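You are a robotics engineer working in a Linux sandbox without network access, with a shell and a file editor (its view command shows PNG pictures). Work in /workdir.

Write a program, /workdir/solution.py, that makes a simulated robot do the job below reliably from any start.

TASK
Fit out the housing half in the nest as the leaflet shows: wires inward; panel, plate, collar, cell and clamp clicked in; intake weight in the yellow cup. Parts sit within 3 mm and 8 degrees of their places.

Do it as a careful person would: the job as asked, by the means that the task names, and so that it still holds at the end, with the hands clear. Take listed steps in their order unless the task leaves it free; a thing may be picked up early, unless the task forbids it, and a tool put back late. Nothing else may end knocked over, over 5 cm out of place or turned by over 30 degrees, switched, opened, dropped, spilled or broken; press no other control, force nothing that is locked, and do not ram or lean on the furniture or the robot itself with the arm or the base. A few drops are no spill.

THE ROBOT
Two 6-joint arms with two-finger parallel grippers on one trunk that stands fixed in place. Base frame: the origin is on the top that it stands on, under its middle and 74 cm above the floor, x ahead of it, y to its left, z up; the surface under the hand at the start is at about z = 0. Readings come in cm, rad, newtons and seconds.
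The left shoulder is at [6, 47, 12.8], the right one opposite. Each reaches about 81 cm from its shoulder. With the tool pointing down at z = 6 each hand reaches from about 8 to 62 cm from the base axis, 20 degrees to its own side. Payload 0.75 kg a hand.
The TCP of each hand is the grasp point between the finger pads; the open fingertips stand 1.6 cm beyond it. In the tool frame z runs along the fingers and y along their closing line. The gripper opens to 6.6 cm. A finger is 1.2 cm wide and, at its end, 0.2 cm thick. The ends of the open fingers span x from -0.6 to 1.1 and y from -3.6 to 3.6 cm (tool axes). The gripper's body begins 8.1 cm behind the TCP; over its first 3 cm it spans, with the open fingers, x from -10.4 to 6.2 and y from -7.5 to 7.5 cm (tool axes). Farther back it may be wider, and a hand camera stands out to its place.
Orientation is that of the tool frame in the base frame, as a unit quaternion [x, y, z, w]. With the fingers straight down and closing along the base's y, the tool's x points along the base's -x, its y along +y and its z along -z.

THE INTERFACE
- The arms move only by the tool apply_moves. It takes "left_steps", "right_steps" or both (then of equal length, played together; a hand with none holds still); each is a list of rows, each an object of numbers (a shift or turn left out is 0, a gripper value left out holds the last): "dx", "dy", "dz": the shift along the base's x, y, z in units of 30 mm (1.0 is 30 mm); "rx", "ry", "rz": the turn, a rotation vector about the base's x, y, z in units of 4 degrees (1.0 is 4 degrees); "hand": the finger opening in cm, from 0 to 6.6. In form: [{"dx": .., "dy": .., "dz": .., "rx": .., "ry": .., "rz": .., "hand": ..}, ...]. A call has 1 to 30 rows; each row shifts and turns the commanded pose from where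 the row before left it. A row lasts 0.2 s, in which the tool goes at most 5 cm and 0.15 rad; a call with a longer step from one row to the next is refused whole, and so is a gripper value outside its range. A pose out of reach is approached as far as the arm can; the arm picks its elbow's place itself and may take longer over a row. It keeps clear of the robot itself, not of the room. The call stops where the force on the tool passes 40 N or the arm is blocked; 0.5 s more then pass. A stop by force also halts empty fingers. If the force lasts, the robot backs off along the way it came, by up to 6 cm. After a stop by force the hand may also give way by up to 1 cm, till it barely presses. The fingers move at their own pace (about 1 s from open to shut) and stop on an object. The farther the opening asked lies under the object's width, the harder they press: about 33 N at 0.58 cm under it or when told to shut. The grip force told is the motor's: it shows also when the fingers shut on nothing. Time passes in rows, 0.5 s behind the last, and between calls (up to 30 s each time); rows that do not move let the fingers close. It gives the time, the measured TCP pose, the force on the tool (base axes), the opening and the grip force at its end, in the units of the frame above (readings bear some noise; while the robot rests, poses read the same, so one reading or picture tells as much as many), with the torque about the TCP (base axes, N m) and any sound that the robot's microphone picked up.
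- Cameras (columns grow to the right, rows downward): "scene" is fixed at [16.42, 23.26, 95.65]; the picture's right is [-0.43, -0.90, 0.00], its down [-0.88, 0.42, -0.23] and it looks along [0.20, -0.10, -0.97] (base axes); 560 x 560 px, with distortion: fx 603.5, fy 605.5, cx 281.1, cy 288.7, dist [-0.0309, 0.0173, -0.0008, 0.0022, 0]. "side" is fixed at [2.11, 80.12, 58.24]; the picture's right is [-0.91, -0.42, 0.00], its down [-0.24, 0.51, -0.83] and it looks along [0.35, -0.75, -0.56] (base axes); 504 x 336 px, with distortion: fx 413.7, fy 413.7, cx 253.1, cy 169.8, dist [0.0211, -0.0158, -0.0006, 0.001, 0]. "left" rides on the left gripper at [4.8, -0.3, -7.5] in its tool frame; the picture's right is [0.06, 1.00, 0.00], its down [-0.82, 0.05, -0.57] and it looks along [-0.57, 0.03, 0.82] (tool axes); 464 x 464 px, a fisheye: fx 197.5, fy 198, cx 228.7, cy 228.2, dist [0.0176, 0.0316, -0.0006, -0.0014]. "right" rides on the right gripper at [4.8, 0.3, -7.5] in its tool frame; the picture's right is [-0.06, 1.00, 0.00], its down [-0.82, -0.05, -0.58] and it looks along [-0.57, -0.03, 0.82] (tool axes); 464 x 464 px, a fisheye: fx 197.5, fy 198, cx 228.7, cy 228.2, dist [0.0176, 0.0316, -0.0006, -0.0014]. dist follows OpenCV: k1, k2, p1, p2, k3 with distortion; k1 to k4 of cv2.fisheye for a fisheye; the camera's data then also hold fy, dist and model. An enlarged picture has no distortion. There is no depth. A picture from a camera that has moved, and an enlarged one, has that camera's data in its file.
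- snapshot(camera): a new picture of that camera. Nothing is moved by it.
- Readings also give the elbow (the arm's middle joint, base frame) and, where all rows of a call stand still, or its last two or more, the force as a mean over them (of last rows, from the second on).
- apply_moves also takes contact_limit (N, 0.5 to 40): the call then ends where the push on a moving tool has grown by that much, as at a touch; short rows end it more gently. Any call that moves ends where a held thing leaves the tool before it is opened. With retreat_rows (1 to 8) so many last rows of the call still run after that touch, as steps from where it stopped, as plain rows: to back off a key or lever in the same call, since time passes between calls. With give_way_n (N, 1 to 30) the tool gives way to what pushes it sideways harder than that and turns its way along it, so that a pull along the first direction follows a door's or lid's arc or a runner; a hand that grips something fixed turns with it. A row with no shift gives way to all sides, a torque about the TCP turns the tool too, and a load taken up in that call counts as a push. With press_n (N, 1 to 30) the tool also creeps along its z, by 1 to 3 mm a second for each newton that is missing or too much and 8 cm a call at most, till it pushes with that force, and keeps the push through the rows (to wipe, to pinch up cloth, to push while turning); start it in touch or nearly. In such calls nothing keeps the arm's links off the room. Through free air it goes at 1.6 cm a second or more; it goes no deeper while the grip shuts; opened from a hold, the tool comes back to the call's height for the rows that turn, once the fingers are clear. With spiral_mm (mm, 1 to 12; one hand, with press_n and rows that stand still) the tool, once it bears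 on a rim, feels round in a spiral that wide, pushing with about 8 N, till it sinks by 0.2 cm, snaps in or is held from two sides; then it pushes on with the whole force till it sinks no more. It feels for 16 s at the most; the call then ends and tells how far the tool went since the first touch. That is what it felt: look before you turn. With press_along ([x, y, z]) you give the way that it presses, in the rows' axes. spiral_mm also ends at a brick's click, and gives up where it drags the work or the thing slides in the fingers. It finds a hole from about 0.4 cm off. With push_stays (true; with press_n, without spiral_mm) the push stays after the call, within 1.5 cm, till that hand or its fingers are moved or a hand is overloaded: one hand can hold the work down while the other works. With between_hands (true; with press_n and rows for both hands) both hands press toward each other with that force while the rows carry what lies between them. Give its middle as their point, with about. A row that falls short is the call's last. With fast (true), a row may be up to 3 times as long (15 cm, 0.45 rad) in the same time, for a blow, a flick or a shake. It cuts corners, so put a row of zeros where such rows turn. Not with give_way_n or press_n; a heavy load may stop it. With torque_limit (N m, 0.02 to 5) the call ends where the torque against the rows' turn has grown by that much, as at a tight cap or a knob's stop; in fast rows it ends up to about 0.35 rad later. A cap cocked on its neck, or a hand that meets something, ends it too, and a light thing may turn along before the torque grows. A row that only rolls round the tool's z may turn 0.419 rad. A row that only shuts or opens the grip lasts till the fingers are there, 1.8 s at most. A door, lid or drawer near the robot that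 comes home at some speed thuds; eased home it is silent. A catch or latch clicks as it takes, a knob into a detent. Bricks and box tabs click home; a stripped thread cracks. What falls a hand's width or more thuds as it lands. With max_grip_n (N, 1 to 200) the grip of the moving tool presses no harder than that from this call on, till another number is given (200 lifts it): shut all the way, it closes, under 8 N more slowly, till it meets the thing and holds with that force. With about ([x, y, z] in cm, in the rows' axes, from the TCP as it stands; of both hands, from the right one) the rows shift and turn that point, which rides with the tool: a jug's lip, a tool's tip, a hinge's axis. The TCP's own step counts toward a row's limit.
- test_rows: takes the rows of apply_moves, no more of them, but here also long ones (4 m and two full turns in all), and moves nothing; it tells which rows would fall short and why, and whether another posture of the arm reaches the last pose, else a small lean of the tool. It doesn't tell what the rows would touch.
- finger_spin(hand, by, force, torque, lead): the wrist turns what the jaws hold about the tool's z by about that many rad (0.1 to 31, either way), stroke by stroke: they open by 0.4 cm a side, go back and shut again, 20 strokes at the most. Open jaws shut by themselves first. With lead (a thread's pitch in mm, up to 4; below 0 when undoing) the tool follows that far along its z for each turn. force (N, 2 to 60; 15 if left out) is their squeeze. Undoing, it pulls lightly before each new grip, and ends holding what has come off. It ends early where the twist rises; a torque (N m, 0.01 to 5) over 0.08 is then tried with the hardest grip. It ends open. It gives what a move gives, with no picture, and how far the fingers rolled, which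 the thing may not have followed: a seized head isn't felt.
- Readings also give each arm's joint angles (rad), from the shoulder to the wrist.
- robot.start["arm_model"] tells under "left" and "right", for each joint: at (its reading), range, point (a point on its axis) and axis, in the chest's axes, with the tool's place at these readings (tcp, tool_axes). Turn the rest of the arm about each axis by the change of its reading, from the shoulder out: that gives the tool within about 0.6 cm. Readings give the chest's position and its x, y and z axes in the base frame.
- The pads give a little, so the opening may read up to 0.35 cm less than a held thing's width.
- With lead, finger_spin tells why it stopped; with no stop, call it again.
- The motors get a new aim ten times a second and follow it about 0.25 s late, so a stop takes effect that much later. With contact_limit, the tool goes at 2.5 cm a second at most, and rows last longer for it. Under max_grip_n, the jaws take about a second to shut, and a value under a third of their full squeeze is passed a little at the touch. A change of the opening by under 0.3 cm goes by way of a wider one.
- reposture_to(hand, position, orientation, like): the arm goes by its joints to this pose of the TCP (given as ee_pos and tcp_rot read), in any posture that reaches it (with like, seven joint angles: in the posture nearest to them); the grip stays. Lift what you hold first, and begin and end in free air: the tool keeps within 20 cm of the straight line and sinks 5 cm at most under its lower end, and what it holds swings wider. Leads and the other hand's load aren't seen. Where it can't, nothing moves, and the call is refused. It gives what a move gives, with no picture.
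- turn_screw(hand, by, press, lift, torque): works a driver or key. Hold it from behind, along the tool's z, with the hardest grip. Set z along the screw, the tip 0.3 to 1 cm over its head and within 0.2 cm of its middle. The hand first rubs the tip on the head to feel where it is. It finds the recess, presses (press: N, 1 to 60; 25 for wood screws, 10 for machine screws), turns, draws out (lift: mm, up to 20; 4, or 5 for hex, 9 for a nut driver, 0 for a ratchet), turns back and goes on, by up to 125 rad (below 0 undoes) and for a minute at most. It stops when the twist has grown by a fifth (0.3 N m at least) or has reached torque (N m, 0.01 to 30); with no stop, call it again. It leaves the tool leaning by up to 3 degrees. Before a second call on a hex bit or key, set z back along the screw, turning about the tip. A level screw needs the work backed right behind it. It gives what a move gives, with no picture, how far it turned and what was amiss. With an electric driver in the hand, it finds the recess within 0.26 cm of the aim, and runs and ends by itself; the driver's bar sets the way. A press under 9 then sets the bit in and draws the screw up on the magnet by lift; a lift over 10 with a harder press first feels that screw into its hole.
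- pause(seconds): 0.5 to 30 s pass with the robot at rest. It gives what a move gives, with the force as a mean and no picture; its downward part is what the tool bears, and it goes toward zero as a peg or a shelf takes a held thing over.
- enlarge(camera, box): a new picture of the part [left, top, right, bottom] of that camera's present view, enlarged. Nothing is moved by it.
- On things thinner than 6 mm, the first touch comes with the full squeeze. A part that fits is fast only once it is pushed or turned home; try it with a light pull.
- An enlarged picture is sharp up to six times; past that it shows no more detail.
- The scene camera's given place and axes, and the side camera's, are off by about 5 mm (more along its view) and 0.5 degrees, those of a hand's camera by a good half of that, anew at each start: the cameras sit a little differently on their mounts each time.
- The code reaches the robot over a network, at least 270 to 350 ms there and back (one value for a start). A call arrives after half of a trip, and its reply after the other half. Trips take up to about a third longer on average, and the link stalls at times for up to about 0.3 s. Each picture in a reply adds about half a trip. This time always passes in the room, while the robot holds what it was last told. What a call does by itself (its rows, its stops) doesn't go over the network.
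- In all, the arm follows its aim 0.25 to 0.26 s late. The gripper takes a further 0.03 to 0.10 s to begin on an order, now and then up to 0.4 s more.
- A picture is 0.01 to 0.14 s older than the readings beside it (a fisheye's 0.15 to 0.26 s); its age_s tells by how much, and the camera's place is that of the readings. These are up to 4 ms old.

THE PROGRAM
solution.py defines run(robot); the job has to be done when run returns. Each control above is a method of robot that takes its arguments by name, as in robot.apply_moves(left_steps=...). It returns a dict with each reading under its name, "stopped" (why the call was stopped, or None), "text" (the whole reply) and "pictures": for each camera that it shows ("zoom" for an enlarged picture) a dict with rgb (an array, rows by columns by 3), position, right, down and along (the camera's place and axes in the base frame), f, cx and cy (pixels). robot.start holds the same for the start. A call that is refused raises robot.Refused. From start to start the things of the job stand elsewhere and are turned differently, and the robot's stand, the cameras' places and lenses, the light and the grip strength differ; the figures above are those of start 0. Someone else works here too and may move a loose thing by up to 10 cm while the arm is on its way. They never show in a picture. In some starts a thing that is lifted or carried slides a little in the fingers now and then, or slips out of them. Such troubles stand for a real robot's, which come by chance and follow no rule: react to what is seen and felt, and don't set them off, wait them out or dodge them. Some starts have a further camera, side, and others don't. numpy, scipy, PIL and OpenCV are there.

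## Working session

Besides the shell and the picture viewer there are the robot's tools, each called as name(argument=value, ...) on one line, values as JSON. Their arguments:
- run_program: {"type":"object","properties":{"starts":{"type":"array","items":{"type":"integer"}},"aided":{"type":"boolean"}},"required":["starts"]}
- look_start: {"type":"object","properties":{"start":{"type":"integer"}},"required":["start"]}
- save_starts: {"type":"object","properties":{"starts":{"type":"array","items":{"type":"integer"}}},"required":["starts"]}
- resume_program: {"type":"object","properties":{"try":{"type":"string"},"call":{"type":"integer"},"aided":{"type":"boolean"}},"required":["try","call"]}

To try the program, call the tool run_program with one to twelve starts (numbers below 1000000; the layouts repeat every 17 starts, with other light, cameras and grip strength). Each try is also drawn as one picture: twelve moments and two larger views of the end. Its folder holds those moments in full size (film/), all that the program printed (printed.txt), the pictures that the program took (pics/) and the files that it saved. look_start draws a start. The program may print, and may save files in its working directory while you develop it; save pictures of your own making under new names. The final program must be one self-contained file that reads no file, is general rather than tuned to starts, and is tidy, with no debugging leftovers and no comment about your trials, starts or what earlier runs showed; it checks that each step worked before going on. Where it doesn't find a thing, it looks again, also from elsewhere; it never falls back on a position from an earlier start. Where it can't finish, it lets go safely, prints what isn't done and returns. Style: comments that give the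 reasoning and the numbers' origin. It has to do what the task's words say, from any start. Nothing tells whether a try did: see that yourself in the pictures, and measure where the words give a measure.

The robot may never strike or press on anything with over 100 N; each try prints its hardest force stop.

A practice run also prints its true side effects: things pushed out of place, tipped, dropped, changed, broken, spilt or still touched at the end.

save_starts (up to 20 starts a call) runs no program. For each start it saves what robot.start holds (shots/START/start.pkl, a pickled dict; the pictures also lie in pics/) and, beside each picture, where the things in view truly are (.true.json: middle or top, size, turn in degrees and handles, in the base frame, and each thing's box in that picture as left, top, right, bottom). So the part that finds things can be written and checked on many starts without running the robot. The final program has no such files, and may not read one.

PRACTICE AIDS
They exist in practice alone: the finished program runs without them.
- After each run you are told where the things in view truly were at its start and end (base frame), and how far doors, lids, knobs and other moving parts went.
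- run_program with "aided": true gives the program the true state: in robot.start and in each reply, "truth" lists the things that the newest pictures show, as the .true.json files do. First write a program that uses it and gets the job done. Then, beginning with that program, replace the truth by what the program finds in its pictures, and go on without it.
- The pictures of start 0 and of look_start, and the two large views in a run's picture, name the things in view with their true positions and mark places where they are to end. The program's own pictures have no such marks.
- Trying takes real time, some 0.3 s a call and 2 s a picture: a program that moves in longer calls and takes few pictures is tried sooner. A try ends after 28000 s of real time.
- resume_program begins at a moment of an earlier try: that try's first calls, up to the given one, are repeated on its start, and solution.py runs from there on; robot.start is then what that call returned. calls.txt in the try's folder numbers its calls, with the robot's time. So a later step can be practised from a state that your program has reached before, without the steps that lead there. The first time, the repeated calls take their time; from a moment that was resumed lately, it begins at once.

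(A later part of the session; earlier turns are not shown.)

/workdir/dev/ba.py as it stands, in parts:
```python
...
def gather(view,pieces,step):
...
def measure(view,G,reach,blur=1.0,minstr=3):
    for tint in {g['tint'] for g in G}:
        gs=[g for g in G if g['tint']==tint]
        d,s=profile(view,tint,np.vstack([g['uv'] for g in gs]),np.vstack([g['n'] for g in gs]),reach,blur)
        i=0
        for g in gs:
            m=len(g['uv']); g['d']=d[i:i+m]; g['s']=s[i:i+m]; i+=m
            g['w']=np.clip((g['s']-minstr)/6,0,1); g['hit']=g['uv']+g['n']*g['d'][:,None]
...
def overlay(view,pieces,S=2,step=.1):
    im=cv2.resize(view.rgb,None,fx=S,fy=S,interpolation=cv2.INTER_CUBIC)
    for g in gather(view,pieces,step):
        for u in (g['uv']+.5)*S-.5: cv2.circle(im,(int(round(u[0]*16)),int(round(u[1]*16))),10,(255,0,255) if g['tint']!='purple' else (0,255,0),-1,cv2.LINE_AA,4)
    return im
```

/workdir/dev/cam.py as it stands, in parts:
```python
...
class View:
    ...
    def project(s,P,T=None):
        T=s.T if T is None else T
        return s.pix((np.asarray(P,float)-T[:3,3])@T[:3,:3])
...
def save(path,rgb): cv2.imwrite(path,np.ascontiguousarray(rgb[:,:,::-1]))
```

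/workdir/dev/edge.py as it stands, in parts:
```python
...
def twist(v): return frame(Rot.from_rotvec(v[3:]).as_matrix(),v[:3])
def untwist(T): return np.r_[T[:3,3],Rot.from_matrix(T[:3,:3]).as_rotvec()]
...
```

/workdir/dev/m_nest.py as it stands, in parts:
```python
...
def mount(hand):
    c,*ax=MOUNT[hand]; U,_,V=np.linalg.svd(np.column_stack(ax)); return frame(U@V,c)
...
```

```bash
cd /workdir; cat dev/m_nest.py dev/m_house.py; cat dev/ba.py
```

```text
from ba import *
P0=dict(bx0=19.5,bx1=39.7,by0=-6.2,by1=22.6,bz=1.0,h=2.4,ch=0.7,cw=0.4,ph=1.5,
 Ax0=38.7,Ax1=39.7,Ay0=14.3,Ay1=17.3,Bx0=38.7,Bx1=39.7,By0=2.3,By1=5.3,Cx0=34.3,Cx1=36.7,Cy0=20.5,Cy1=21.5,Dx0=34.3,Dx1=36.7,Dy0=-.6,Dy1=.4,
 Ex0=31.3,Ex1=32.3,Ey0=6.8,Ey1=9.2,Fx0=19.5,Fx1=20.5,Fy0=14.4,Fy1=18.4,Gx0=29.6,Gx1=30.9,Gy0=16.8,Gy1=19.2,Hx0=20.9,Hx1=21.9,Hy0=13.1,Hy1=19.1,
 ux0=27.8,ux1=31.1,uy0=-5.3,uy1=-1.9,uh=2.2,ut=.3,
 sx0=20.4,sx1=38.8,sx2=53.7,sy0=-5.3,sy1=21.6,sr=.38,sz=1.1,
 px=46.7,pz=3.0,pr=1.2,py0=8.1,py1=14.1,py2=11.0,
 cx=41.7,cz=2.5,cr=.72,cy0=11.3,cy1=16.3,cc=.1,
 ky=4.2,kz=3.0,kr=1.25,kR=1.37,kx0=43.45,kx1=45.15,kx2=44.9,
 wx=40.7,wy=-3.95,wz=1.7,wr=.7,
 ax=46.7,az=3.0,aa=2.8,ab=1.7,ay0=19.2,ay1=19.8,an=2.6,
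 lx=46.7,lz=3.0,la=2.8,lb=1.7,ly0=.25,ly1=.75,ln=2.6)
def locator(p,n,axis,side):
    lo=np.array([p[n+'x0'],p[n+'y0'],p['bz']]); hi=np.array([p[n+'x1'],p[n+'y1'],p['h']-p['ch']])
    a=box(lo[0],hi[0],lo[1],hi[1],lo[2],hi[2])
    if side>0: hi[axis]-=p['cw']
    else: lo[axis]+=p['cw']
    return np.vstack([a,box(lo[0],hi[0],lo[1],hi[1],p['h'],p['h'])[::2]])
def oval(x,z,a,b,n,y,N=48):
    t=np.arange(N)*2*np.pi/N+1e-3; c,s=np.cos(t),np.sin(t)
    r=(np.abs(c)**n+np.abs(s)**n)**(-1/n)
    return np.column_stack([x+a*r*c,np.full(N,y),z+b*r*s])
def ball(c,r):
    i=np.arange(200)+.5; z=1-2*i/200; a=i*2.39996; q=np.sqrt(1-z*z)
    return np.column_stack([q*np.cos(a),q*np.sin(a),z])*r+c
def nest(p,v=None,parts=True):
    S=lambda V,t,**k:dict(V=V,tint=t,kind='solid',**k)
    out=[S(locator(p,n,a,s),'blue',group='b') for n,a,s in (('A',0,-1),('B',0,-1),('C',1,-1),('D',1,1),('E',0,1),('F',0,1))]
    out+=[S(box(p[n+'x0'],p[n+'x1'],p[n+'y0'],p[n+'y1'],p['bz'],p['ph']),'blue',group='b') for n in 'GH']
    out+=[S(box(p['ux0'],p['ux0']+p['ut'],p['uy0'],p['uy1'],p['bz'],p['uh']),'yellow',group='u'),S(box(p['ux1']-p['ut'],p['ux1'],p['uy0'],p['uy1'],p['bz'],p['uh']),'yellow',group='u'),
          S(box(p['ux0'],p['ux1'],p['uy0'],p['uy0']+p['ut'],p['bz'],p['uh']),'yellow',group='u'),S(box(p['ux0']+.05,p['ux1']-.05,p['uy0']+.05,p['uy1']+.1,p['bz'],p['bz']+.3),None,group='u')]
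    out.append(dict(V=np.array([[p['bx0'],p['by0'],p['bz']],[p['bx1'],p['by0'],p['bz']],[p['bx1'],p['by1'],p['bz']],[p['bx0'],p['by1'],p['bz']]]),tint='brown',kind='loop',far=True,step=.6))
    for x in ('sx0','sx1','sx2'):
        for y in ('sy0','sy1'): out.append(S(np.vstack([ring([p[x],p[y],p['sz']],p['sr'],2,16),ring([p[x],p[y],p['bz']],p['sr'],2,16)]),'white',hides=False))
    if not parts: return out
    out.append(S(np.vstack([ring([p['px'],y,p['pz']],p['pr'],1) for y in (p['py0'],p['py1'])]),'white',keep=lambda P:(P[:,1]<p['py2'])&(P[:,1]>p['py0']+.2)))
    out.append(S(np.vstack([ring([p['cx'],y,p['cz']],r,1) for y,r in ((p['cy0'],p['cr']-p['cc']),(p['cy0']+p['cc'],p['cr']),(p['cy1']-p['cc'],p['cr']),(p['cy1'],p['cr']-p['cc']))]),'purple'))
    out.append(S(np.vstack([ring([x,p['ky'],p['kz']],p['kr'],0) for x in (p['kx0'],p['kx2'])]),'white',group='k'))
    out.append(S(np.vstack([ring([x,p['ky'],p['kz']],p['kR'],0) for x in (p['kx2'],p['kx1'])]),'white',group='k'))
    out.append(S(ball([p['wx'],p['wy'],p['wz']],p['wr']),'white',keep=lambda P:P[:,1]<p['wy']+.3))
    for n in 'al': out.append(S(np.vstack([oval(p[n+'x'],p[n+'z'],p[n+'a'],p[n+'b'],p[n+'n'],p[n+y]) for y in ('y0','y1')]),'white',keep=lambda P:P[:,2]>2.0))
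    return out
MOUNT={'left':([4.8,-.3,-7.5],[.06,1,0],[-.82,.05,-.57],[-.57,.03,.82]),'right':([4.8,.3,-7.5],[-.06,1,0],[-.82,-.05,-.58],[-.57,-.03,.82])}
def mount(hand):
    c,*ax=MOUNT[hand]; U,_,V=np.linalg.svd(np.column_stack(ax)); return frame(U@V,c)
def finger_blockers(hand,gap):
    return [put(inv(mount(hand)),[[x,s*(gap/2+y),z] for z,xs,ys in ((1.7,(-.7,.7),(-.1,.4)),(-3,(-1.5,2.2),(-.1,4)),(-6.5,(-2,2.5),(-.1,5))) for x in xs for y in ys]) for s in (-1,1)]
from m_nest import *
H0=dict(r=3.0,t=.08,e0=-9.95,e1=9.85,hb0=8.82,hb1=9.45,hx=-14.77,hf0=.28,hf1=.92,rf=2.6,rb=.4,
 ox1=-4.2,ox0=-13.43,or0=1.8,or1=2.06,ol0=5.57,ol1=5.93,q1=1.25,q2=2.0,q3=1.25,q4=1.25,
 hr=.11,bz_=0.,pbx=1.42,pbz=-.3,pb0=-2.2,pb1=4.45,pez=-.3,
 c0=-12.5,c1=-7.0,cy=6.95,cz_=-.3,cyz=-.4,sy=-5.8,sr_=1.35,sx0_=-3.4,sx1_=-1.85,sz_=0.,
 g0=-9.9,g1=-9.05,g2=8.8,g3=9.7,ga=2.6,gb=1.5,gn=2.5,lipx=3.25,lipz=0.,lip0=-1.2,lip1=7.95)
for i,(x,y) in enumerate([(2.4,8.58),(-2.37,8.55),(2.25,-.35),(2.28,-8.5),(-2.3,-8.5),(-3.75,7.1),(-3.55,1.15),(-13.92,8.13),(-13.65,2.1)]):
    H0[f'o{i}x']=x; H0[f'o{i}y']=y; H0[f'o{i}z']=0.
def rounded(corners,radii,n=8):
    C=np.array(corners,float); out=[]
    for i,r in enumerate(radii):
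        a,b=unit(C[i-1]-C[i]),unit(C[(i+1)%len(C)]-C[i])
        if r==0: out.append(C[i]); continue
        half=np.arccos(a@b)/2; c=C[i]+unit(a+b)*r/np.sin(half)
        s,e=C[i]+a*r/np.tan(half)-c,C[i]+b*r/np.tan(half)-c; w=np.pi-2*half
        out+=[c+(np.sin((1-t)*w)*s+np.sin(t*w)*e)/np.sin(w) for t in np.linspace(0,1,n)]
    return np.array(out)
def rib(P,z,t,closed=False):
    P=np.array(P,float); V=np.column_stack([P,np.full(len(P),z)]); T=np.gradient(V,axis=0) if len(V)>2 else np.tile(V[1]-V[0],(2,1))
    seg=unit(np.diff(V,axis=0)); T=unit(np.vstack([seg[:1],seg[1:]+seg[:-1],seg[-1:]]))
    O=np.cross(T,[0,0,1]); k='loop' if closed else 'line'
    return [dict(V=V+O*t,tint='white',kind=k,far=True),dict(V=(V-O*t)[::-1],tint='white',kind=k,far=True)]
def house(p,run=None):
    r,t=p['r'],p['t']; out=[]
    out+=rib([[r,p['e0']],[r,p['lip0']-.2]],0,t)+rib([[r,p['lip1']+.2],[r,9.6]],0,t)
    out+=[dict(V=np.array([[p['lipx'],p['lip0'],p['lipz']],[p['lipx'],p['lip1'],p['lipz']]]),tint='white',kind='line',far=True)]
    out+=rib([[-r,p['e0']],[-r,-7.3]],0,t)+rib([[-r,-4.3],[-r,.1]],0,t)
    out+=rib(rounded([[-r-.2,p['hb0']],[p['hx'],p['hb1']],[p['hx'],p['hf1']+.15],[-r-.2,p['hf0']]],[0,p['rb'],p['rf'],0]),0,t)
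    out+=rib(rounded([[p['ox1'],p['or0']],[p['ox1'],p['ol0']],[p['ox0'],p['ol1']],[p['ox0'],p['or1']]],[p['q1'],p['q4'],p['q3'],p['q2']]),0,t,True)
    for s in (-1,1): out+=rib([[s*p['pbx'],p['pb0']],[s*p['pbx'],p['pb1']]],p['pbz'],.06)
    for k in ('pb0','pb1'):
        for s in (-1,1): out+=rib([[s*.8,p[k]],[s*1.3,p[k]]],p['pez'],.06)
    out+=rib([[p['c0'],6.1],[p['c0'],9.1]],p['cz_'],.05)+rib([[p['c1'],5.9],[p['c1'],8.8]],p['cz_'],.05)+rib([[p['c0']+.1,p['cy']],[p['c1']-.1,p['cy']]],p['cyz'],.05)
    for s in (-1,1): out+=rib([[p['sx0_'],p['sy']+s*p['sr_']],[p['sx1_'],p['sy']+s*p['sr_']]],p['sz_'],.05)
    for k,up in (('g0',1),('g1',1),('g2',1),('g3',1)):
        V=oval(0,0,p['ga'],p['gb'],p['gn'],p[k])[27:46]
        out+=[dict(V=V+[0,.06,0],tint='white',kind='line',far=True,up=[0,0,-1]),dict(V=V-[0,.06,0],tint='white',kind='line',far=True)]
    for i in range(9): out.append(dict(V=ring([p[f'o{i}x'],p[f'o{i}y'],p[f'o{i}z']],p['hr'],2,12),tint='dark',kind='solid',hides=False,step=.07))
    if run is not None:
        T=frame(Rot.from_euler('xyz',[p[run+k] for k in ('a','b','c')]).as_matrix(),[p[run+k] for k in 'xyz'])
        for o in out: o['V']=put(T,o['V']); o['up']=T[:3,:3]@o.get('up',[0,0,1])
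    return out
"""edge bundle adjustment. model(p) -> list of pieces dict(V,tint,kind,group,...)"""
from edge import *
import scipy.sparse as sp, scipy.sparse.linalg as spl
def gather(view,pieces,step):
    eye=view.T[:3,3]; out=[]
    for k,pc in enumerate(pieces):
        if pc.get('tint') is None: continue
        V=pc['V']
        if ((V-eye)@view.T[:3,2]).mean()<1: continue
        if pc['kind']=='solid': a,b,t=samples(V,hull_idx(V,eye),True,pc.get('step',step))
        else: a,b,t=samples(V,np.arange(len(V)),pc['kind']=='loop',pc.get('step',step))
        P=V[a]*(1-t[:,None])+V[b]*t[:,None]; T=unit(V[b]-V[a])
        O=P-V.mean(0) if pc['kind']=='solid' else np.cross(T,pc.get('up',[0,0,1]))
        ok=((P-eye)@view.T[:3,2])>1
        if pc.get('far'): ok&=np.einsum('ij,ij->i',unit(O),unit(P-eye))>pc.get('farlim',-0.03)
        if 'keep' in pc: ok&=pc['keep'](P)
        for j,o in enumerate(pieces):
            if j!=k and o['kind']=='solid' and o.get('hides',True):
                same=o.get('group') is not None and o.get('group')==pc.get('group')
                if np.linalg.norm(np.cross(unit(o['V'].mean(0)-eye),P-eye),axis=1).size: ok&=~hidden(P,o['V'],eye,-0.01 if same else 0.1,behind=not same)
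        for V2 in getattr(view,'blockers',[]): ok&=~hidden(P,put(view.T,V2),eye,0.15)
        uv=view.project(P); ok&=inview(view,uv)
        d=view.project(P+.01*T)-uv; n=unit(np.stack([d[:,1],-d[:,0]],-1))
        n*=np.sign(np.einsum('ij,ij->i',n,view.project(P+.01*unit(O))-uv))[:,None]
        ok&=np.linalg.norm(d,axis=1)>.0025*view.f[0]/np.linalg.norm(P-eye,axis=1)
        if ok.any(): out.append(dict(k=k,a=a[ok],b=b[ok],t=t[ok],P=P[ok],uv=uv[ok],n=n[ok],tint=pc['tint']))
    return out
def measure(view,G,reach,blur=1.0,minstr=3):
    for tint in {g['tint'] for g in G}:
        gs=[g for g in G if g['tint']==tint]
        d,s=profile(view,tint,np.vstack([g['uv'] for g in gs]),np.vstack([g['n'] for g in gs]),reach,blur)
        i=0
        for g in gs:
            m=len(g['uv']); g['d']=d[i:i+m]; g['s']=s[i:i+m]; i+=m
            g['w']=np.clip((g['s']-minstr)/6,0,1); g['hit']=g['uv']+g['n']*g['d'][:,None]
def coarse(view,pieces,span=9,step=.75,rolls=(-6,-3,0,3,6)):
    G=gather(view,pieces,0.8)
    if not G: return 0
    k=max(1,view.f[0]*np.radians(step)); best=(-1e9,None)
    imgs={t:cv2.GaussianBlur(view.rgb.astype(np.float32)@np.array(TINT[t],np.float32),(0,0),.6*k) for t in {g['tint'] for g in G}}
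    ang=np.arange(-span,span+.01,step)
    Rs=Rot.from_rotvec(np.radians([[a,b,c] for a in ang for b in ang for c in rolls])).as_matrix()
    score=np.zeros(len(Rs))
    for g in G:
        Q=(g['P']-view.T[:3,3])@view.T[:3,:3]
        uv=view.pix(np.einsum('nj,rjk->rnk',Q,Rs)).astype(np.float32); n=(g['n']*k).astype(np.float32)
        a=cv2.remap(imgs[g['tint']],uv[...,0]-n[:,0],uv[...,1]-n[:,1],1,borderMode=cv2.BORDER_REPLICATE); b=cv2.remap(imgs[g['tint']],uv[...,0]+n[:,0],uv[...,1]+n[:,1],1,borderMode=cv2.BORDER_REPLICATE)
        score+=np.clip(a-b,-40,40).sum(1)
    view.T=view.T@frame(Rs[score.argmax()]); return score.max()
def posefit(view,pieces,reaches,sig=(1.5,.06),step=.3):
    T0=view.T.copy()
    for reach in reaches:
        G=gather(view,pieces,step)
        if not G: return None
        measure(view,G,reach,max(1,reach/6))
        P,n,hit,w=[np.concatenate([g[k] for g in G]) for k in ('P','n','hit','w')]
        for it in range(4):
            res=lambda T:np.einsum('ij,ij->i',view.project(P,T)-hit,n)
            r=res(view.T); J=np.stack([(res(view.T@twist(np.eye(6)[i]*1e-4))-r)/1e-4 for i in range(6)],1)
            c=max(.6,reach/3); W=w/(1+(r/c)**2)**2/c**2
            L=np.diag([1/sig[0]**2]*3+[1/sig[1]**2]*3)
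            view.T=view.T@twist(-np.linalg.solve(J.T@(J*W[:,None])+L,J.T@(W*r)+L@untwist(inv(T0)@view.T)))
    good=(w>.3)&(np.abs(r)<1.5)
    return len(r),good.mean(),np.sqrt(np.mean(r[good]**2)) if good.any() else 9
def bundle(views,model,p,free,reach,priors=(),iters=3,step=.25,sigT=(3,.1),fixpose=False,sigp=0.3):
    """priors: list of (func(p)->value, target, sigma)"""
    data=[]
    for v in views:
        pcs=model(p,v); G=gather(v,pcs,step)
        if G: measure(v,G,reach*getattr(v,'k',1),getattr(v,'blur',1))
        data.append(G)
    p0=dict(p)
    for it in range(iters):
        nF=len(free); N=nF+6*len(views); H=np.zeros((N,N)); g_=np.zeros(N); tot=[]
        cache={}
        for vi,(v,G) in enumerate(zip(views,data)):
            if not G: continue
            key=getattr(v,'key',None)
            if key not in cache: cache[key]=[model(p,v)]+[model({**p,f:p[f]+1e-4},v) for f in free]
            ms=cache[key]
            n,hit,w=[np.concatenate([g[k] for g in G]) for k in ('n','hit','w')]
            off=np.cumsum([0]+[len(pc['V']) for pc in ms[0]])
            a=np.concatenate([g['a']+off[g['k']] for g in G]); b=np.concatenate([g['b']+off[g['k']] for g in G]); t=np.concatenate([g['t'] for g in G])[:,None]
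            def pts(m):
                V=np.vstack([pc['V'] for pc in m]); return V[a]*(1-t)+V[b]*t
            P=pts(ms[0]); res=lambda P,T:np.einsum('ij,ij->i',v.project(P,T)-hit,n)
            r=res(P,v.T); JP=np.stack([(res(P+np.eye(3)[i]*1e-4,v.T)-r)/1e-4 for i in range(3)],1)
            J=np.column_stack([np.einsum('ij,ij->i',JP,(pts(m)-P)/1e-4) for m in ms[1:]]+[(res(P,v.T@twist(np.eye(6)[i]*1e-4))-r)/1e-4 for i in range(6)])
            c=max(.5,reach/4)*getattr(v,'k',1); W=w/(1+(r/c)**2)**2/c**2*.2
            ix=np.r_[np.arange(nF),nF+6*vi+np.arange(6)]
            H[np.ix_(ix,ix)]+=J.T@(J*W[:,None]); g_[ix]+=J.T@(W*r); tot.append(r[w>.3]); v.rms=np.median(np.abs(r[w>.3]))*1.48 if (w>.3).any() else 9
        for vi,v in enumerate(views):
            s=getattr(v,'sig',sigT); s=(1e-5,1e-7) if fixpose else s
            L=np.array([1/s[0]**2]*3+[1/s[1]**2]*3); ix=nF+6*vi+np.arange(6)
            H[ix,ix]+=L; g_[ix]+=L*untwist(inv(v.told)@v.T)
        for i,f in enumerate(free): H[i,i]+=1/sigp**2; g_[i]+=(p[f]-p0[f])/sigp**2
        for fn,tg,s in priors:
            r=fn(p)-tg; J=np.array([(fn({**p,f:p[f]+1e-4})-fn(p))/1e-4 for f in free]); H[:nF,:nF]+=np.outer(J,J)/s**2; g_[:nF]+=J*r/s**2
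        dx=-np.linalg.solve(H,g_)
        for i,f in enumerate(free): p[f]+=dx[i]
        for vi,v in enumerate(views): v.T=v.T@twist(dx[nF+6*vi:nF+6*vi+6])
    tot=np.concatenate(tot)
    return np.median(np.abs(tot))*1.48,dict(zip(free,np.sqrt(np.diag(np.linalg.inv(H))[:nF])))
def overlay(view,pieces,S=2,step=.1):
    im=cv2.resize(view.rgb,None,fx=S,fy=S,interpolation=cv2.INTER_CUBIC)
    for g in gather(view,pieces,step):
        for u in (g['uv']+.5)*S-.5: cv2.circle(im,(int(round(u[0]*16)),int(round(u[1]*16))),10,(255,0,255) if g['tint']!='purple' else (0,255,0),-1,cv2.LINE_AA,4)
    return im
```

View /workdir/start0/pics/000_scene.png

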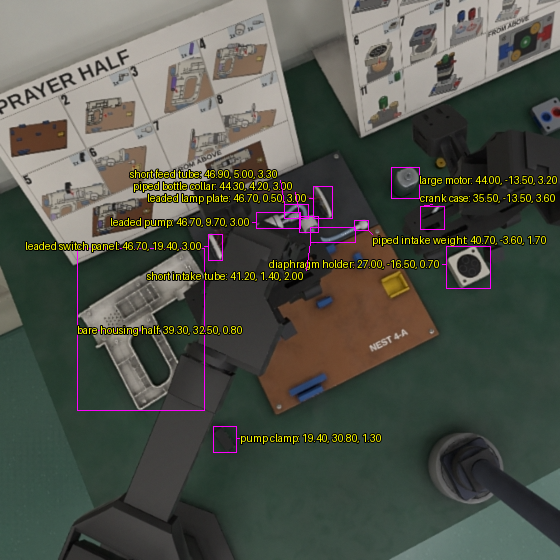

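```bash
cd /workdir; cat solution.py | sed -n 40,200p; python3 -c "
import json
d=json.load(open('shots/0/pics/000_scene.true.json'))
for t in (d if isinstance(d,list) else d.get('things',d)): print(t)
" | cut -c1-260; ls runs/004_start4/pics | head -100 | tr '\n' ' '
```

```text
def run(robot):
    st=robot.start; log=[]
    st=goto(robot,st,'right',[22,-32,30],D)
    for hand in ('right','left'):
        if hand=='right': st=goto(robot,st,'left',[25,40,25],D)
        st=goto(robot,st,hand,[29,8,7] if hand=='left' else [29,5,7],D)
        for gap in (6.6,4.0,2.0,0.6):
            r=robot.apply_moves(**{hand+'_steps':[{'hand':gap}]})
            c=robot.snapshot(camera=hand)['pictures'][hand]
            z=robot.enlarge(camera=hand,box=[140,130,320,310])
            log.append(('gap',hand,r[hand+'_finger_gap'],c,z['pictures']['zoom']))
        if hand=='right': st=goto(robot,r,hand,[22,-32,30],D)
    r=robot.apply_moves(left_steps=[{'hand':6.6,'dx':1,'dz':1}])
    J=jac(robot,'left',r['left_joint angles']); u=np.array([.5,1,-1,1.5,1.5,1.5]); cur=0
    for i,s in enumerate([1]*6+[-1]*12+[1]*12):
        v=J@(u*s*0.005); cur+=s
        r=robot.apply_moves(left_steps=rows_for(v[:3],v[3:],1))
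        c=robot.snapshot(camera='left')['pictures']['left']
        log.append(('sweep',cur*u*.005,r['left_joint angles'],r['left_ft_force'],c,J))
    pickle.dump(log,open('log.pkl','wb'))
{'name': 'bare housing half', 'centre': [39.3, 32.5, 0.8], 'size': [20.0, 18.1, 2.0], 'yaw': -82.0, 'tilt': 2, 'foot_top_z': [-0.6, 2.2], 'box': [77, 248, 204, 410]}
{'name': 'leaded pump', 'centre': [46.7, 9.7, 3.0], 'size': [9.4, 2.4, 2.4], 'yaw': -90.0, 'tilt': 0, 'foot_top_z': [1.8, 4.2], 'box': [256, 212, 300, 228]}
{'name': 'piped intake weight', 'centre': [40.7, -3.6, 1.7], 'size': [2.1, 1.4, 1.4], 'yaw': 90.0, 'tilt': 0, 'foot_top_z': [1.0, 2.4], 'box': [354, 220, 368, 230]}
{'name': 'leaded switch panel', 'centre': [46.7, 19.4, 3.0], 'size': [0.8, 5.6, 3.4], 'yaw': -90.0, 'tilt': 1, 'foot_top_z': [1.2, 4.7], 'box': [208, 234, 222, 260]}
{'name': 'leaded lamp plate', 'centre': [46.7, 0.5, 3.0], 'size': [0.5, 5.6, 3.4], 'yaw': -90.0, 'tilt': 0, 'foot_top_z': [1.2, 4.7], 'box': [313, 186, 332, 218]}
{'name': 'leaded battery cell', 'centre': [41.7, 13.8, 2.5], 'size': [1.5, 5.0, 1.4], 'yaw': -180.0, 'tilt': 0, 'foot_top_z': [1.8, 3.2]}
{'name': 'piped bottle collar', 'centre': [44.3, 4.2, 3.0], 'size': [2.7, 1.7, 2.7], 'yaw': -90.0, 'tilt': 0, 'foot_top_z': [1.6, 4.3], 'box': [299, 216, 318, 232]}
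{'name': 'pump clamp', 'centre': [19.4, 30.8, 1.3], 'size': [1.6, 3.6, 2.5], 'yaw': -78.0, 'tilt': 0, 'foot_top_z': [0.0, 2.5], 'box': [213, 426, 236, 452]}
{'name': 'crank case', 'centre': [35.5, -13.5, 3.6], 'size': [5.2, 5.2, 7.1], 'yaw': -90.0, 'tilt': 0, 'foot_top_z': [0.0, 7.1], 'box': [420, 206, 444, 229]}
{'name': 'diaphragm holder', 'centre': [27.0, -16.5, 0.7], 'size': [5.2, 5.2, 1.4], 'yaw': -90.0, 'tilt': 0, 'foot_top_z': [0.0, 1.4], 'box': [446, 246, 490, 288]}
{'name': 'short intake tube', 'centre': [41.2, 1.4, 2.0], 'corners': [[40.7, -2.5, 1.7], [40.7, -2.5, 1.7], [43.3, 4.2, 3.0], [41.9, 3.9, 2.7]], 'top_z': 3.0, 'box': [310, 227, 355, 242]}
{'name': 'large motor', 'centre': [44.0, -13.5, 3.2], 'size': [3.5, 3.0, 6.4], 'yaw': -90.0, 'tilt': 0, 'foot_top_z': [0.0, 6.4], 'box': [391, 167, 419, 198]}
{'name': 'red cell wire', 'centre': [43.4, 12.2, 1.7], 'corners': [[42.4, 6.9, 1.1], [42.9, 6.9, 1.1], [45.9, 19.0, 3.7], [45.9, 19.0, 3.7]], 'top_z': 3.7}
{'name': 'black cell wire', 'centre': [43.6, 11.7, 1.7], 'corners': [[41.9, 6.9, 1.1], [43.0, 6.3, 1.1], [46.3, 19.0, 3.7], [46.3, 19.0, 3.7]], 'top_z': 3.7}
{'name': 'wobble plate', 'centre': [37.0, -21.5, 0.9], 'size': [3.4, 3.4, 1.7], 'yaw': -90.0, 'tilt': 0, 'foot_top_z': [0.0, 1.7]}
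{'name': 'short feed tube', 'centre': [46.9, 5.0, 3.3], 'corners': [[45.1, 4.2, 3.0], [46.7, 3.8, 3.1], [47.9, 4.7, 3.5], [47.3, 7.2, 3.4]], 'top_z': 3.5, 'box': [284, 204, 308, 218]}
000_left.json 000_left.png 000_right.json 000_right.png 000_scene.json 000_scene.png 000_side.json 000_side.png 098_left.json 098_left.png 099_zoom.json 099_zoom.png 101_left.json 101_left.png 102_zoom.json 102_zoom.png 103_zoom.json 103_zoom.png 106_left.json 106_left.png 107_zoom.json 107_zoom.png 108_zoom.json 108_zoom.png 109_zoom.json 109_zoom.png 111_zoom.json 111_zoom.png 113_left.json 113_left.png 114_zoom.json 114_zoom.png 116_zoom.json 116_zoom.png 117_zoom.json 117_zoom.png 118_zoom.json 118_zoom.png 120_left.json 120_left.png 121_zoom.json 121_zoom.png 123_zoom.json 123_zoom.png 124_zoom.json 124_zoom.png 125_zoom.json 125_zoom.png 
```

```bash
cd /workdir; cat tmp/mont.py; python3 tmp/mont.py tmp/m.png 4 400 r runs/004_start4/pics/{099,102,103,107,108,109,114,116,117,121,123,124}_zoom.png; ls runs/005_start0/pics runs/006_start0/pics runs/003_start1/pics | grep -v json | tr '\n' ' '
```

```text
import sys,cv2,numpy as np
# usage: mont.py out cols size [r] files...
out=sys.argv[1]; cols=int(sys.argv[2]); S=int(sys.argv[3]); fs=sys.argv[4:]
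rot=False
ims=[]
for f in fs:
    if f=='r': rot=True; continue
    if f=='n': rot=False; continue
    im=cv2.imread(f)
    if rot: im=im[::-1,::-1].copy()
    k=S/max(im.shape[:2]); im=cv2.resize(im,None,fx=k,fy=k,interpolation=cv2.INTER_CUBIC if k>1 else cv2.INTER_AREA)
    c=np.zeros((S,S,3),np.uint8); c[:im.shape[0],:im.shape[1]]=im[:S,:S]
    cv2.putText(c,f.split('/')[-1][:-4],(4,14),0,0.45,(0,255,255),1)
    ims.append(c)
while len(ims)%cols: ims.append(ims[0]*0)
cv2.imwrite(out,np.vstack([np.hstack(ims[i:i+cols]) for i in range(0,len(ims),cols)]))
runs/003_start1/pics: 000_left.png 000_right.png 000_scene.png 000_side.png 004_scene.png 005_zoom.png 006_zoom.png 007_zoom.png 008_zoom.png 009_zoom.png 010_zoom.png 011_zoom.png 012_zoom.png 013_zoom.png 014_zoom.png 015_side.png 017_zoom.png 018_zoom.png 019_zoom.png 020_zoom.png 021_zoom.png 022_zoom.png 023_zoom.png 024_zoom.png 025_zoom.png  runs/005_start0/pics: 000_left.png 000_right.png 000_scene.png 000_side.png 004_scene.png 005_zoom.png 006_zoom.png 007_zoom.png 008_zoom.png 009_zoom.png 010_zoom.png 011_zoom.png 015_left.png 016_zoom.png 019_left.png 020_zoom.png 023_left.png 024_zoom.png 026_left.png 028_zoom.png 030_left.png 031_zoom.png 034_left.png 035_zoom.png 037_left.png 038_zoom.png 041_left.png 042_zoom.png 046_right.png 047_zoom.png 049_right.png 050_zoom.png 052_right.png 054_zoom.png  runs/006_start0/pics: 051_zoom.png 
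```

View /workdir/tmp/m.png

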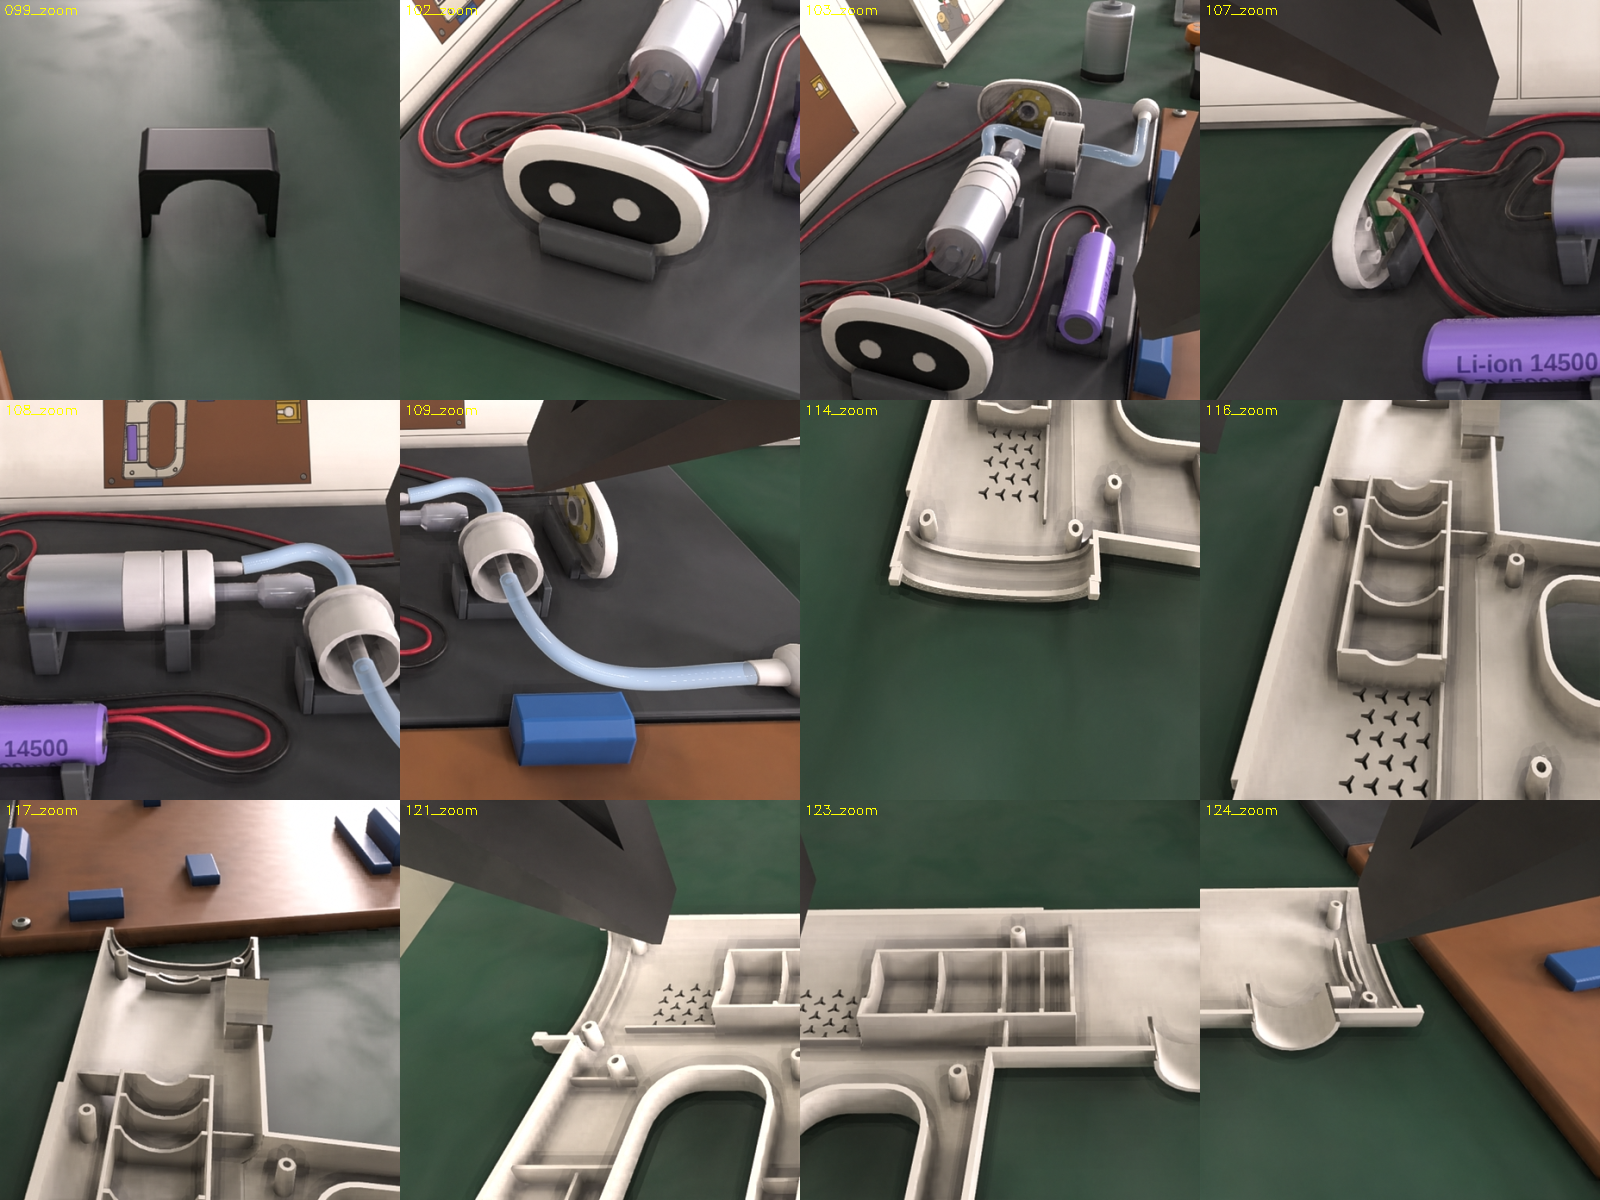

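```bash
cd /workdir; python3 tmp/mont.py tmp/m.png 3 520 runs/003_start1/pics/{005,006,007,008,009,010}_zoom.png; python3 - <<'E'
import pickle,sys,numpy as np,cv2
log=pickle.load(open('runs/008_start2/log.pkl','rb'))
g=[e for e in log if e[0]=='gap' and e[1]=='left']
cv2.imwrite('tmp/m2.png',np.vstack([np.hstack([cv2.resize(e[k]['rgb'][:,:,::-1],(400,400),interpolation=cv2.INTER_AREA) for e in g]) for k in (3,4)]))
print([e[2] for e in g])
E
```

```text
[6.61, 4.0, 1.98, 0.6]
```

View /workdir/tmp/m.png

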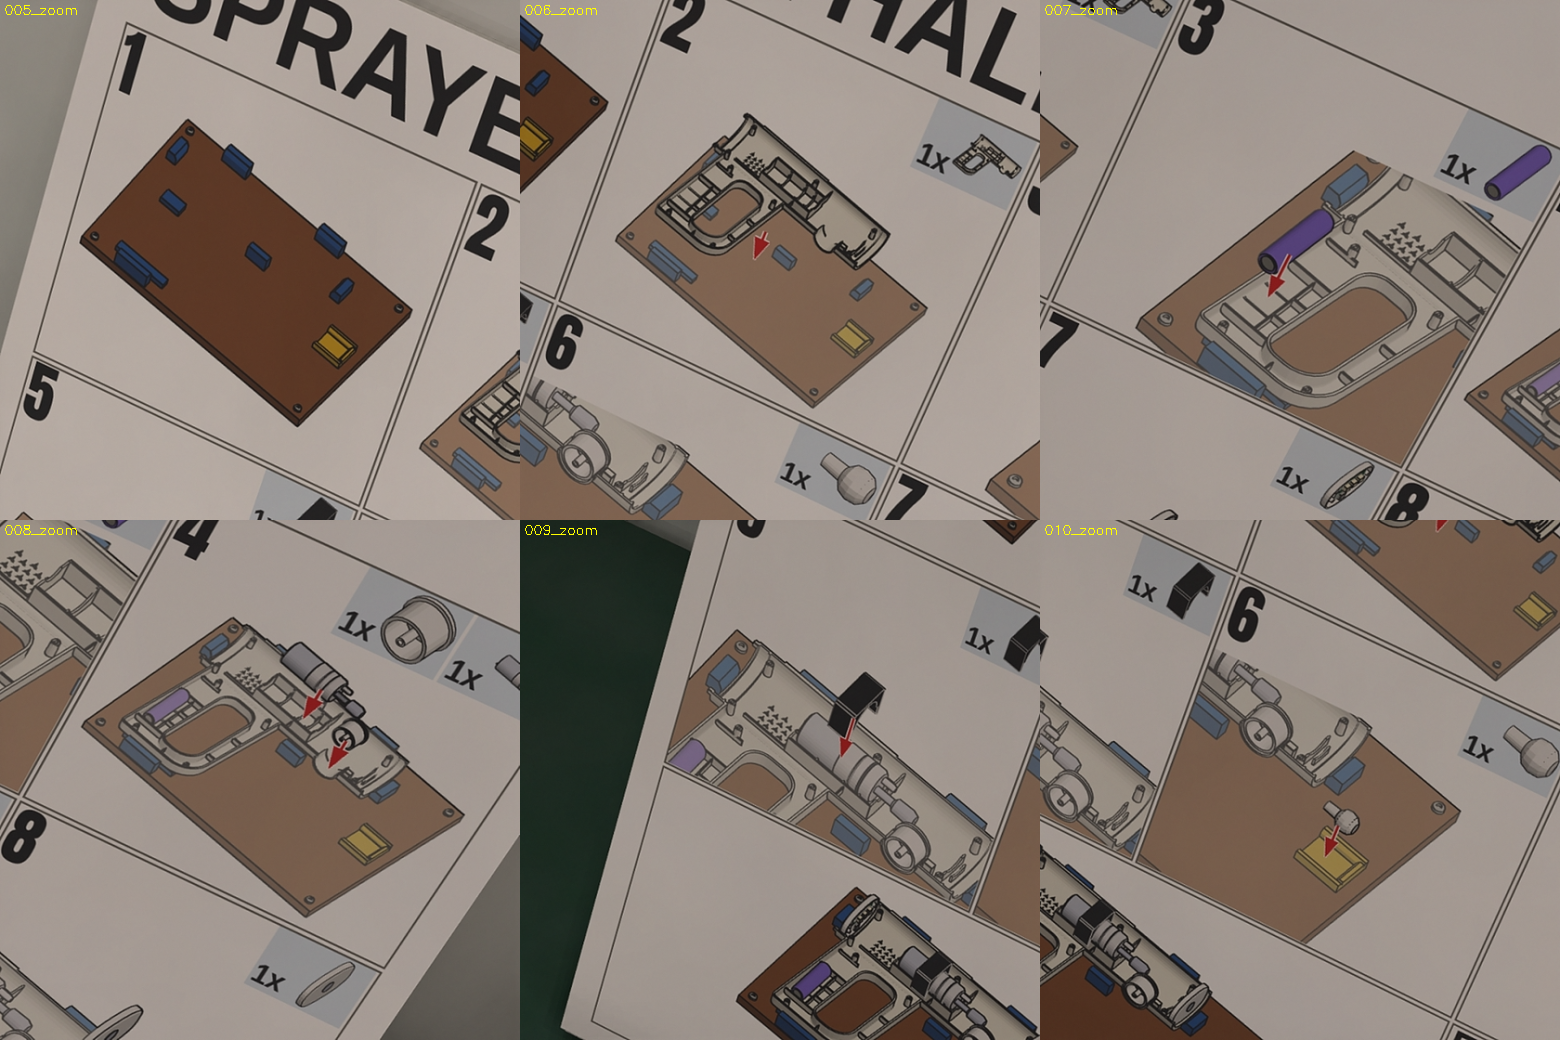

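View /workdir/tmp/m2.png

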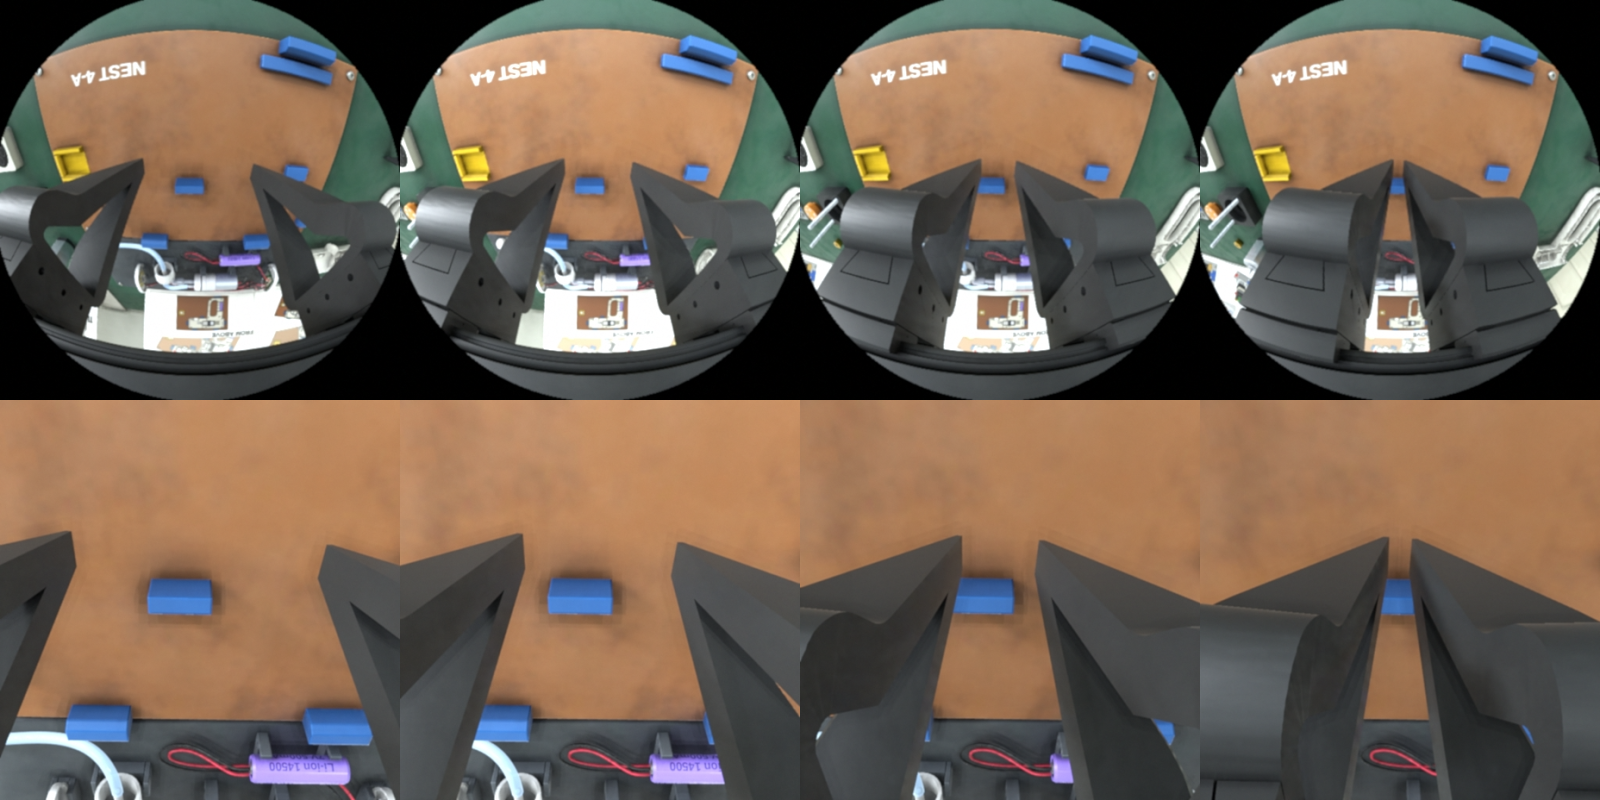

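```bash
cd /workdir; cat > dev/fit_finger.py <<'E'
import sys; sys.path.insert(0,'dev')
from m_nest import *
import pickle
from scipy.optimize import least_squares
p=dict(x0=-.6,x1=.6,zt=1.6,t=.2,X0=-1.2,X1=1.5,Y=2.2,yo=0.,yb=0.)
def fingers(p,gap):
    out=[]
    for s in (-1,1):
        V=[[x,s*(gap/2+p['yo']+y),p['zt']] for x in (p['x0'],p['x1']) for y in (0,p['t'])]+[[x,s*(gap/2+p['yo']+y),-3] for x in (p['X0'],p['X1']) for y in (p['yb'],p['Y'])]
        out.append(dict(V=np.array(V),tint='dark',kind='solid',hides=False,keep=lambda P:P[:,2]>-.8))
    return out
groups=[]
for s in (2,5,7):
    log=pickle.load(open(f'runs/008_start{s}/log.pkl','rb'))
    for hand in ('left','right'):
        vs=[]
        for e in log:
            if e[0]=='gap' and e[1]==hand:
                v=View(e[4]); v.gap=e[2]; v.told=mount(hand); v.T=v.told.copy(); vs.append(v)
        groups.append(vs)
# coarse: translation search
for vs in groups:
    best=None
    Gs=[gather(v,fingers(p,v.gap),.15) for v in vs]
    ims=[cv2.GaussianBlur(v.rgb[:,:,0].astype(np.float32),(0,0),3) for v in vs]
    for d in np.mgrid[-.8:.81:.1,-.8:.81:.1,-.6:.61:.3].reshape(3,-1).T:
        sc=0
        for v,G,im in zip(vs,Gs,ims):
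            P=np.vstack([g['P'] for g in G]); n=np.vstack([g['n'] for g in G]); uv=v.project(P,v.told@twist(np.r_[d,0,0,0]))
            f=lambda u:cv2.remap(im,u[None,:,0].astype(np.float32),u[None,:,1].astype(np.float32),1)[0]
            sc+=np.clip(f(uv+4*n)-f(uv-4*n),-50,50).sum()
        if best is None or sc>best[0]: best=(sc,d)
    for v in vs: v.T=v.told@twist(np.r_[best[1],0,0,0])
free=sys.argv[1].split(',')
tw=[untwist(inv(vs[0].told)@vs[0].T) for vs in groups]
for reach in (14,10,6,3,2,2):
    data=[]
    for vs in groups:
        for v in vs:
            G=gather(v,fingers(p,v.gap),.05); measure(v,G,reach,max(1,reach/5)); data.append(G)
    def res(x):
        q={**p,**dict(zip(free,x))}; out=[]; i=0
        for gi,vs in enumerate(groups):
            t=x[len(free)+6*gi:][:6]; T=vs[0].told@twist(t)
            for v in vs:
                m=fingers(q,v.gap)
                for g in data[i]:
                    V=m[g['k']]['V']; P=V[g['a']]*(1-g['t'][:,None])+V[g['b']]*g['t'][:,None]
                    out.append(np.einsum('ij,ij->i',v.project(P,T)-g['hit'],g['n'])*g['w'])
                i+=1
            out.append(t/np.array([.3]*3+[.005]*3)*.7)
        return np.concatenate(out)
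    r=least_squares(res,np.r_[[p[f] for f in free],np.concatenate(tw)],loss='soft_l1',f_scale=max(.5,reach/5),max_nfev=15)
    p.update(zip(free,r.x)); tw=r.x[len(free):].reshape(-1,6)
    for vs,t in zip(groups,tw):
        for v in vs: v.T=v.told@twist(t)
print(np.median(np.abs(r.fun))*1.48,{k:round(v,3) for k,v in p.items()})
print(np.round(np.c_[tw[:,:3],np.degrees(tw[:,3:])],2))
save('tmp/m.png',np.hstack([overlay(v,fingers(p,v.gap),1,.15) for v in groups[0][:3]]))
E
python3 dev/fit_finger.py t,X0,X1,Y,yo,x1
```

```text
0.23279574896784277 {'x0': -0.6, 'x1': np.float64(0.402), 'zt': 1.6, 't': np.float64(0.147), 'X0': np.float64(-1.306), 'X1': np.float64(1.342), 'Y': np.float64(2.083), 'yo': np.float64(0.011), 'yb': 0.0}
[[-0.07  0.58  0.19 -0.03  0.11  0.27]
 [ 0.26  0.49  0.49 -0.13 -0.22  0.2 ]
 [ 0.01  0.67  0.16 -0.26 -0.1  -0.2 ]
 [ 0.12  0.49 -0.35 -0.05  0.02  0.09]
 [-0.22  0.58  0.31 -0.07  0.42 -0.1 ]
 [-0.09  0.5   0.05 -0.04 -0.01  0.15]]
```

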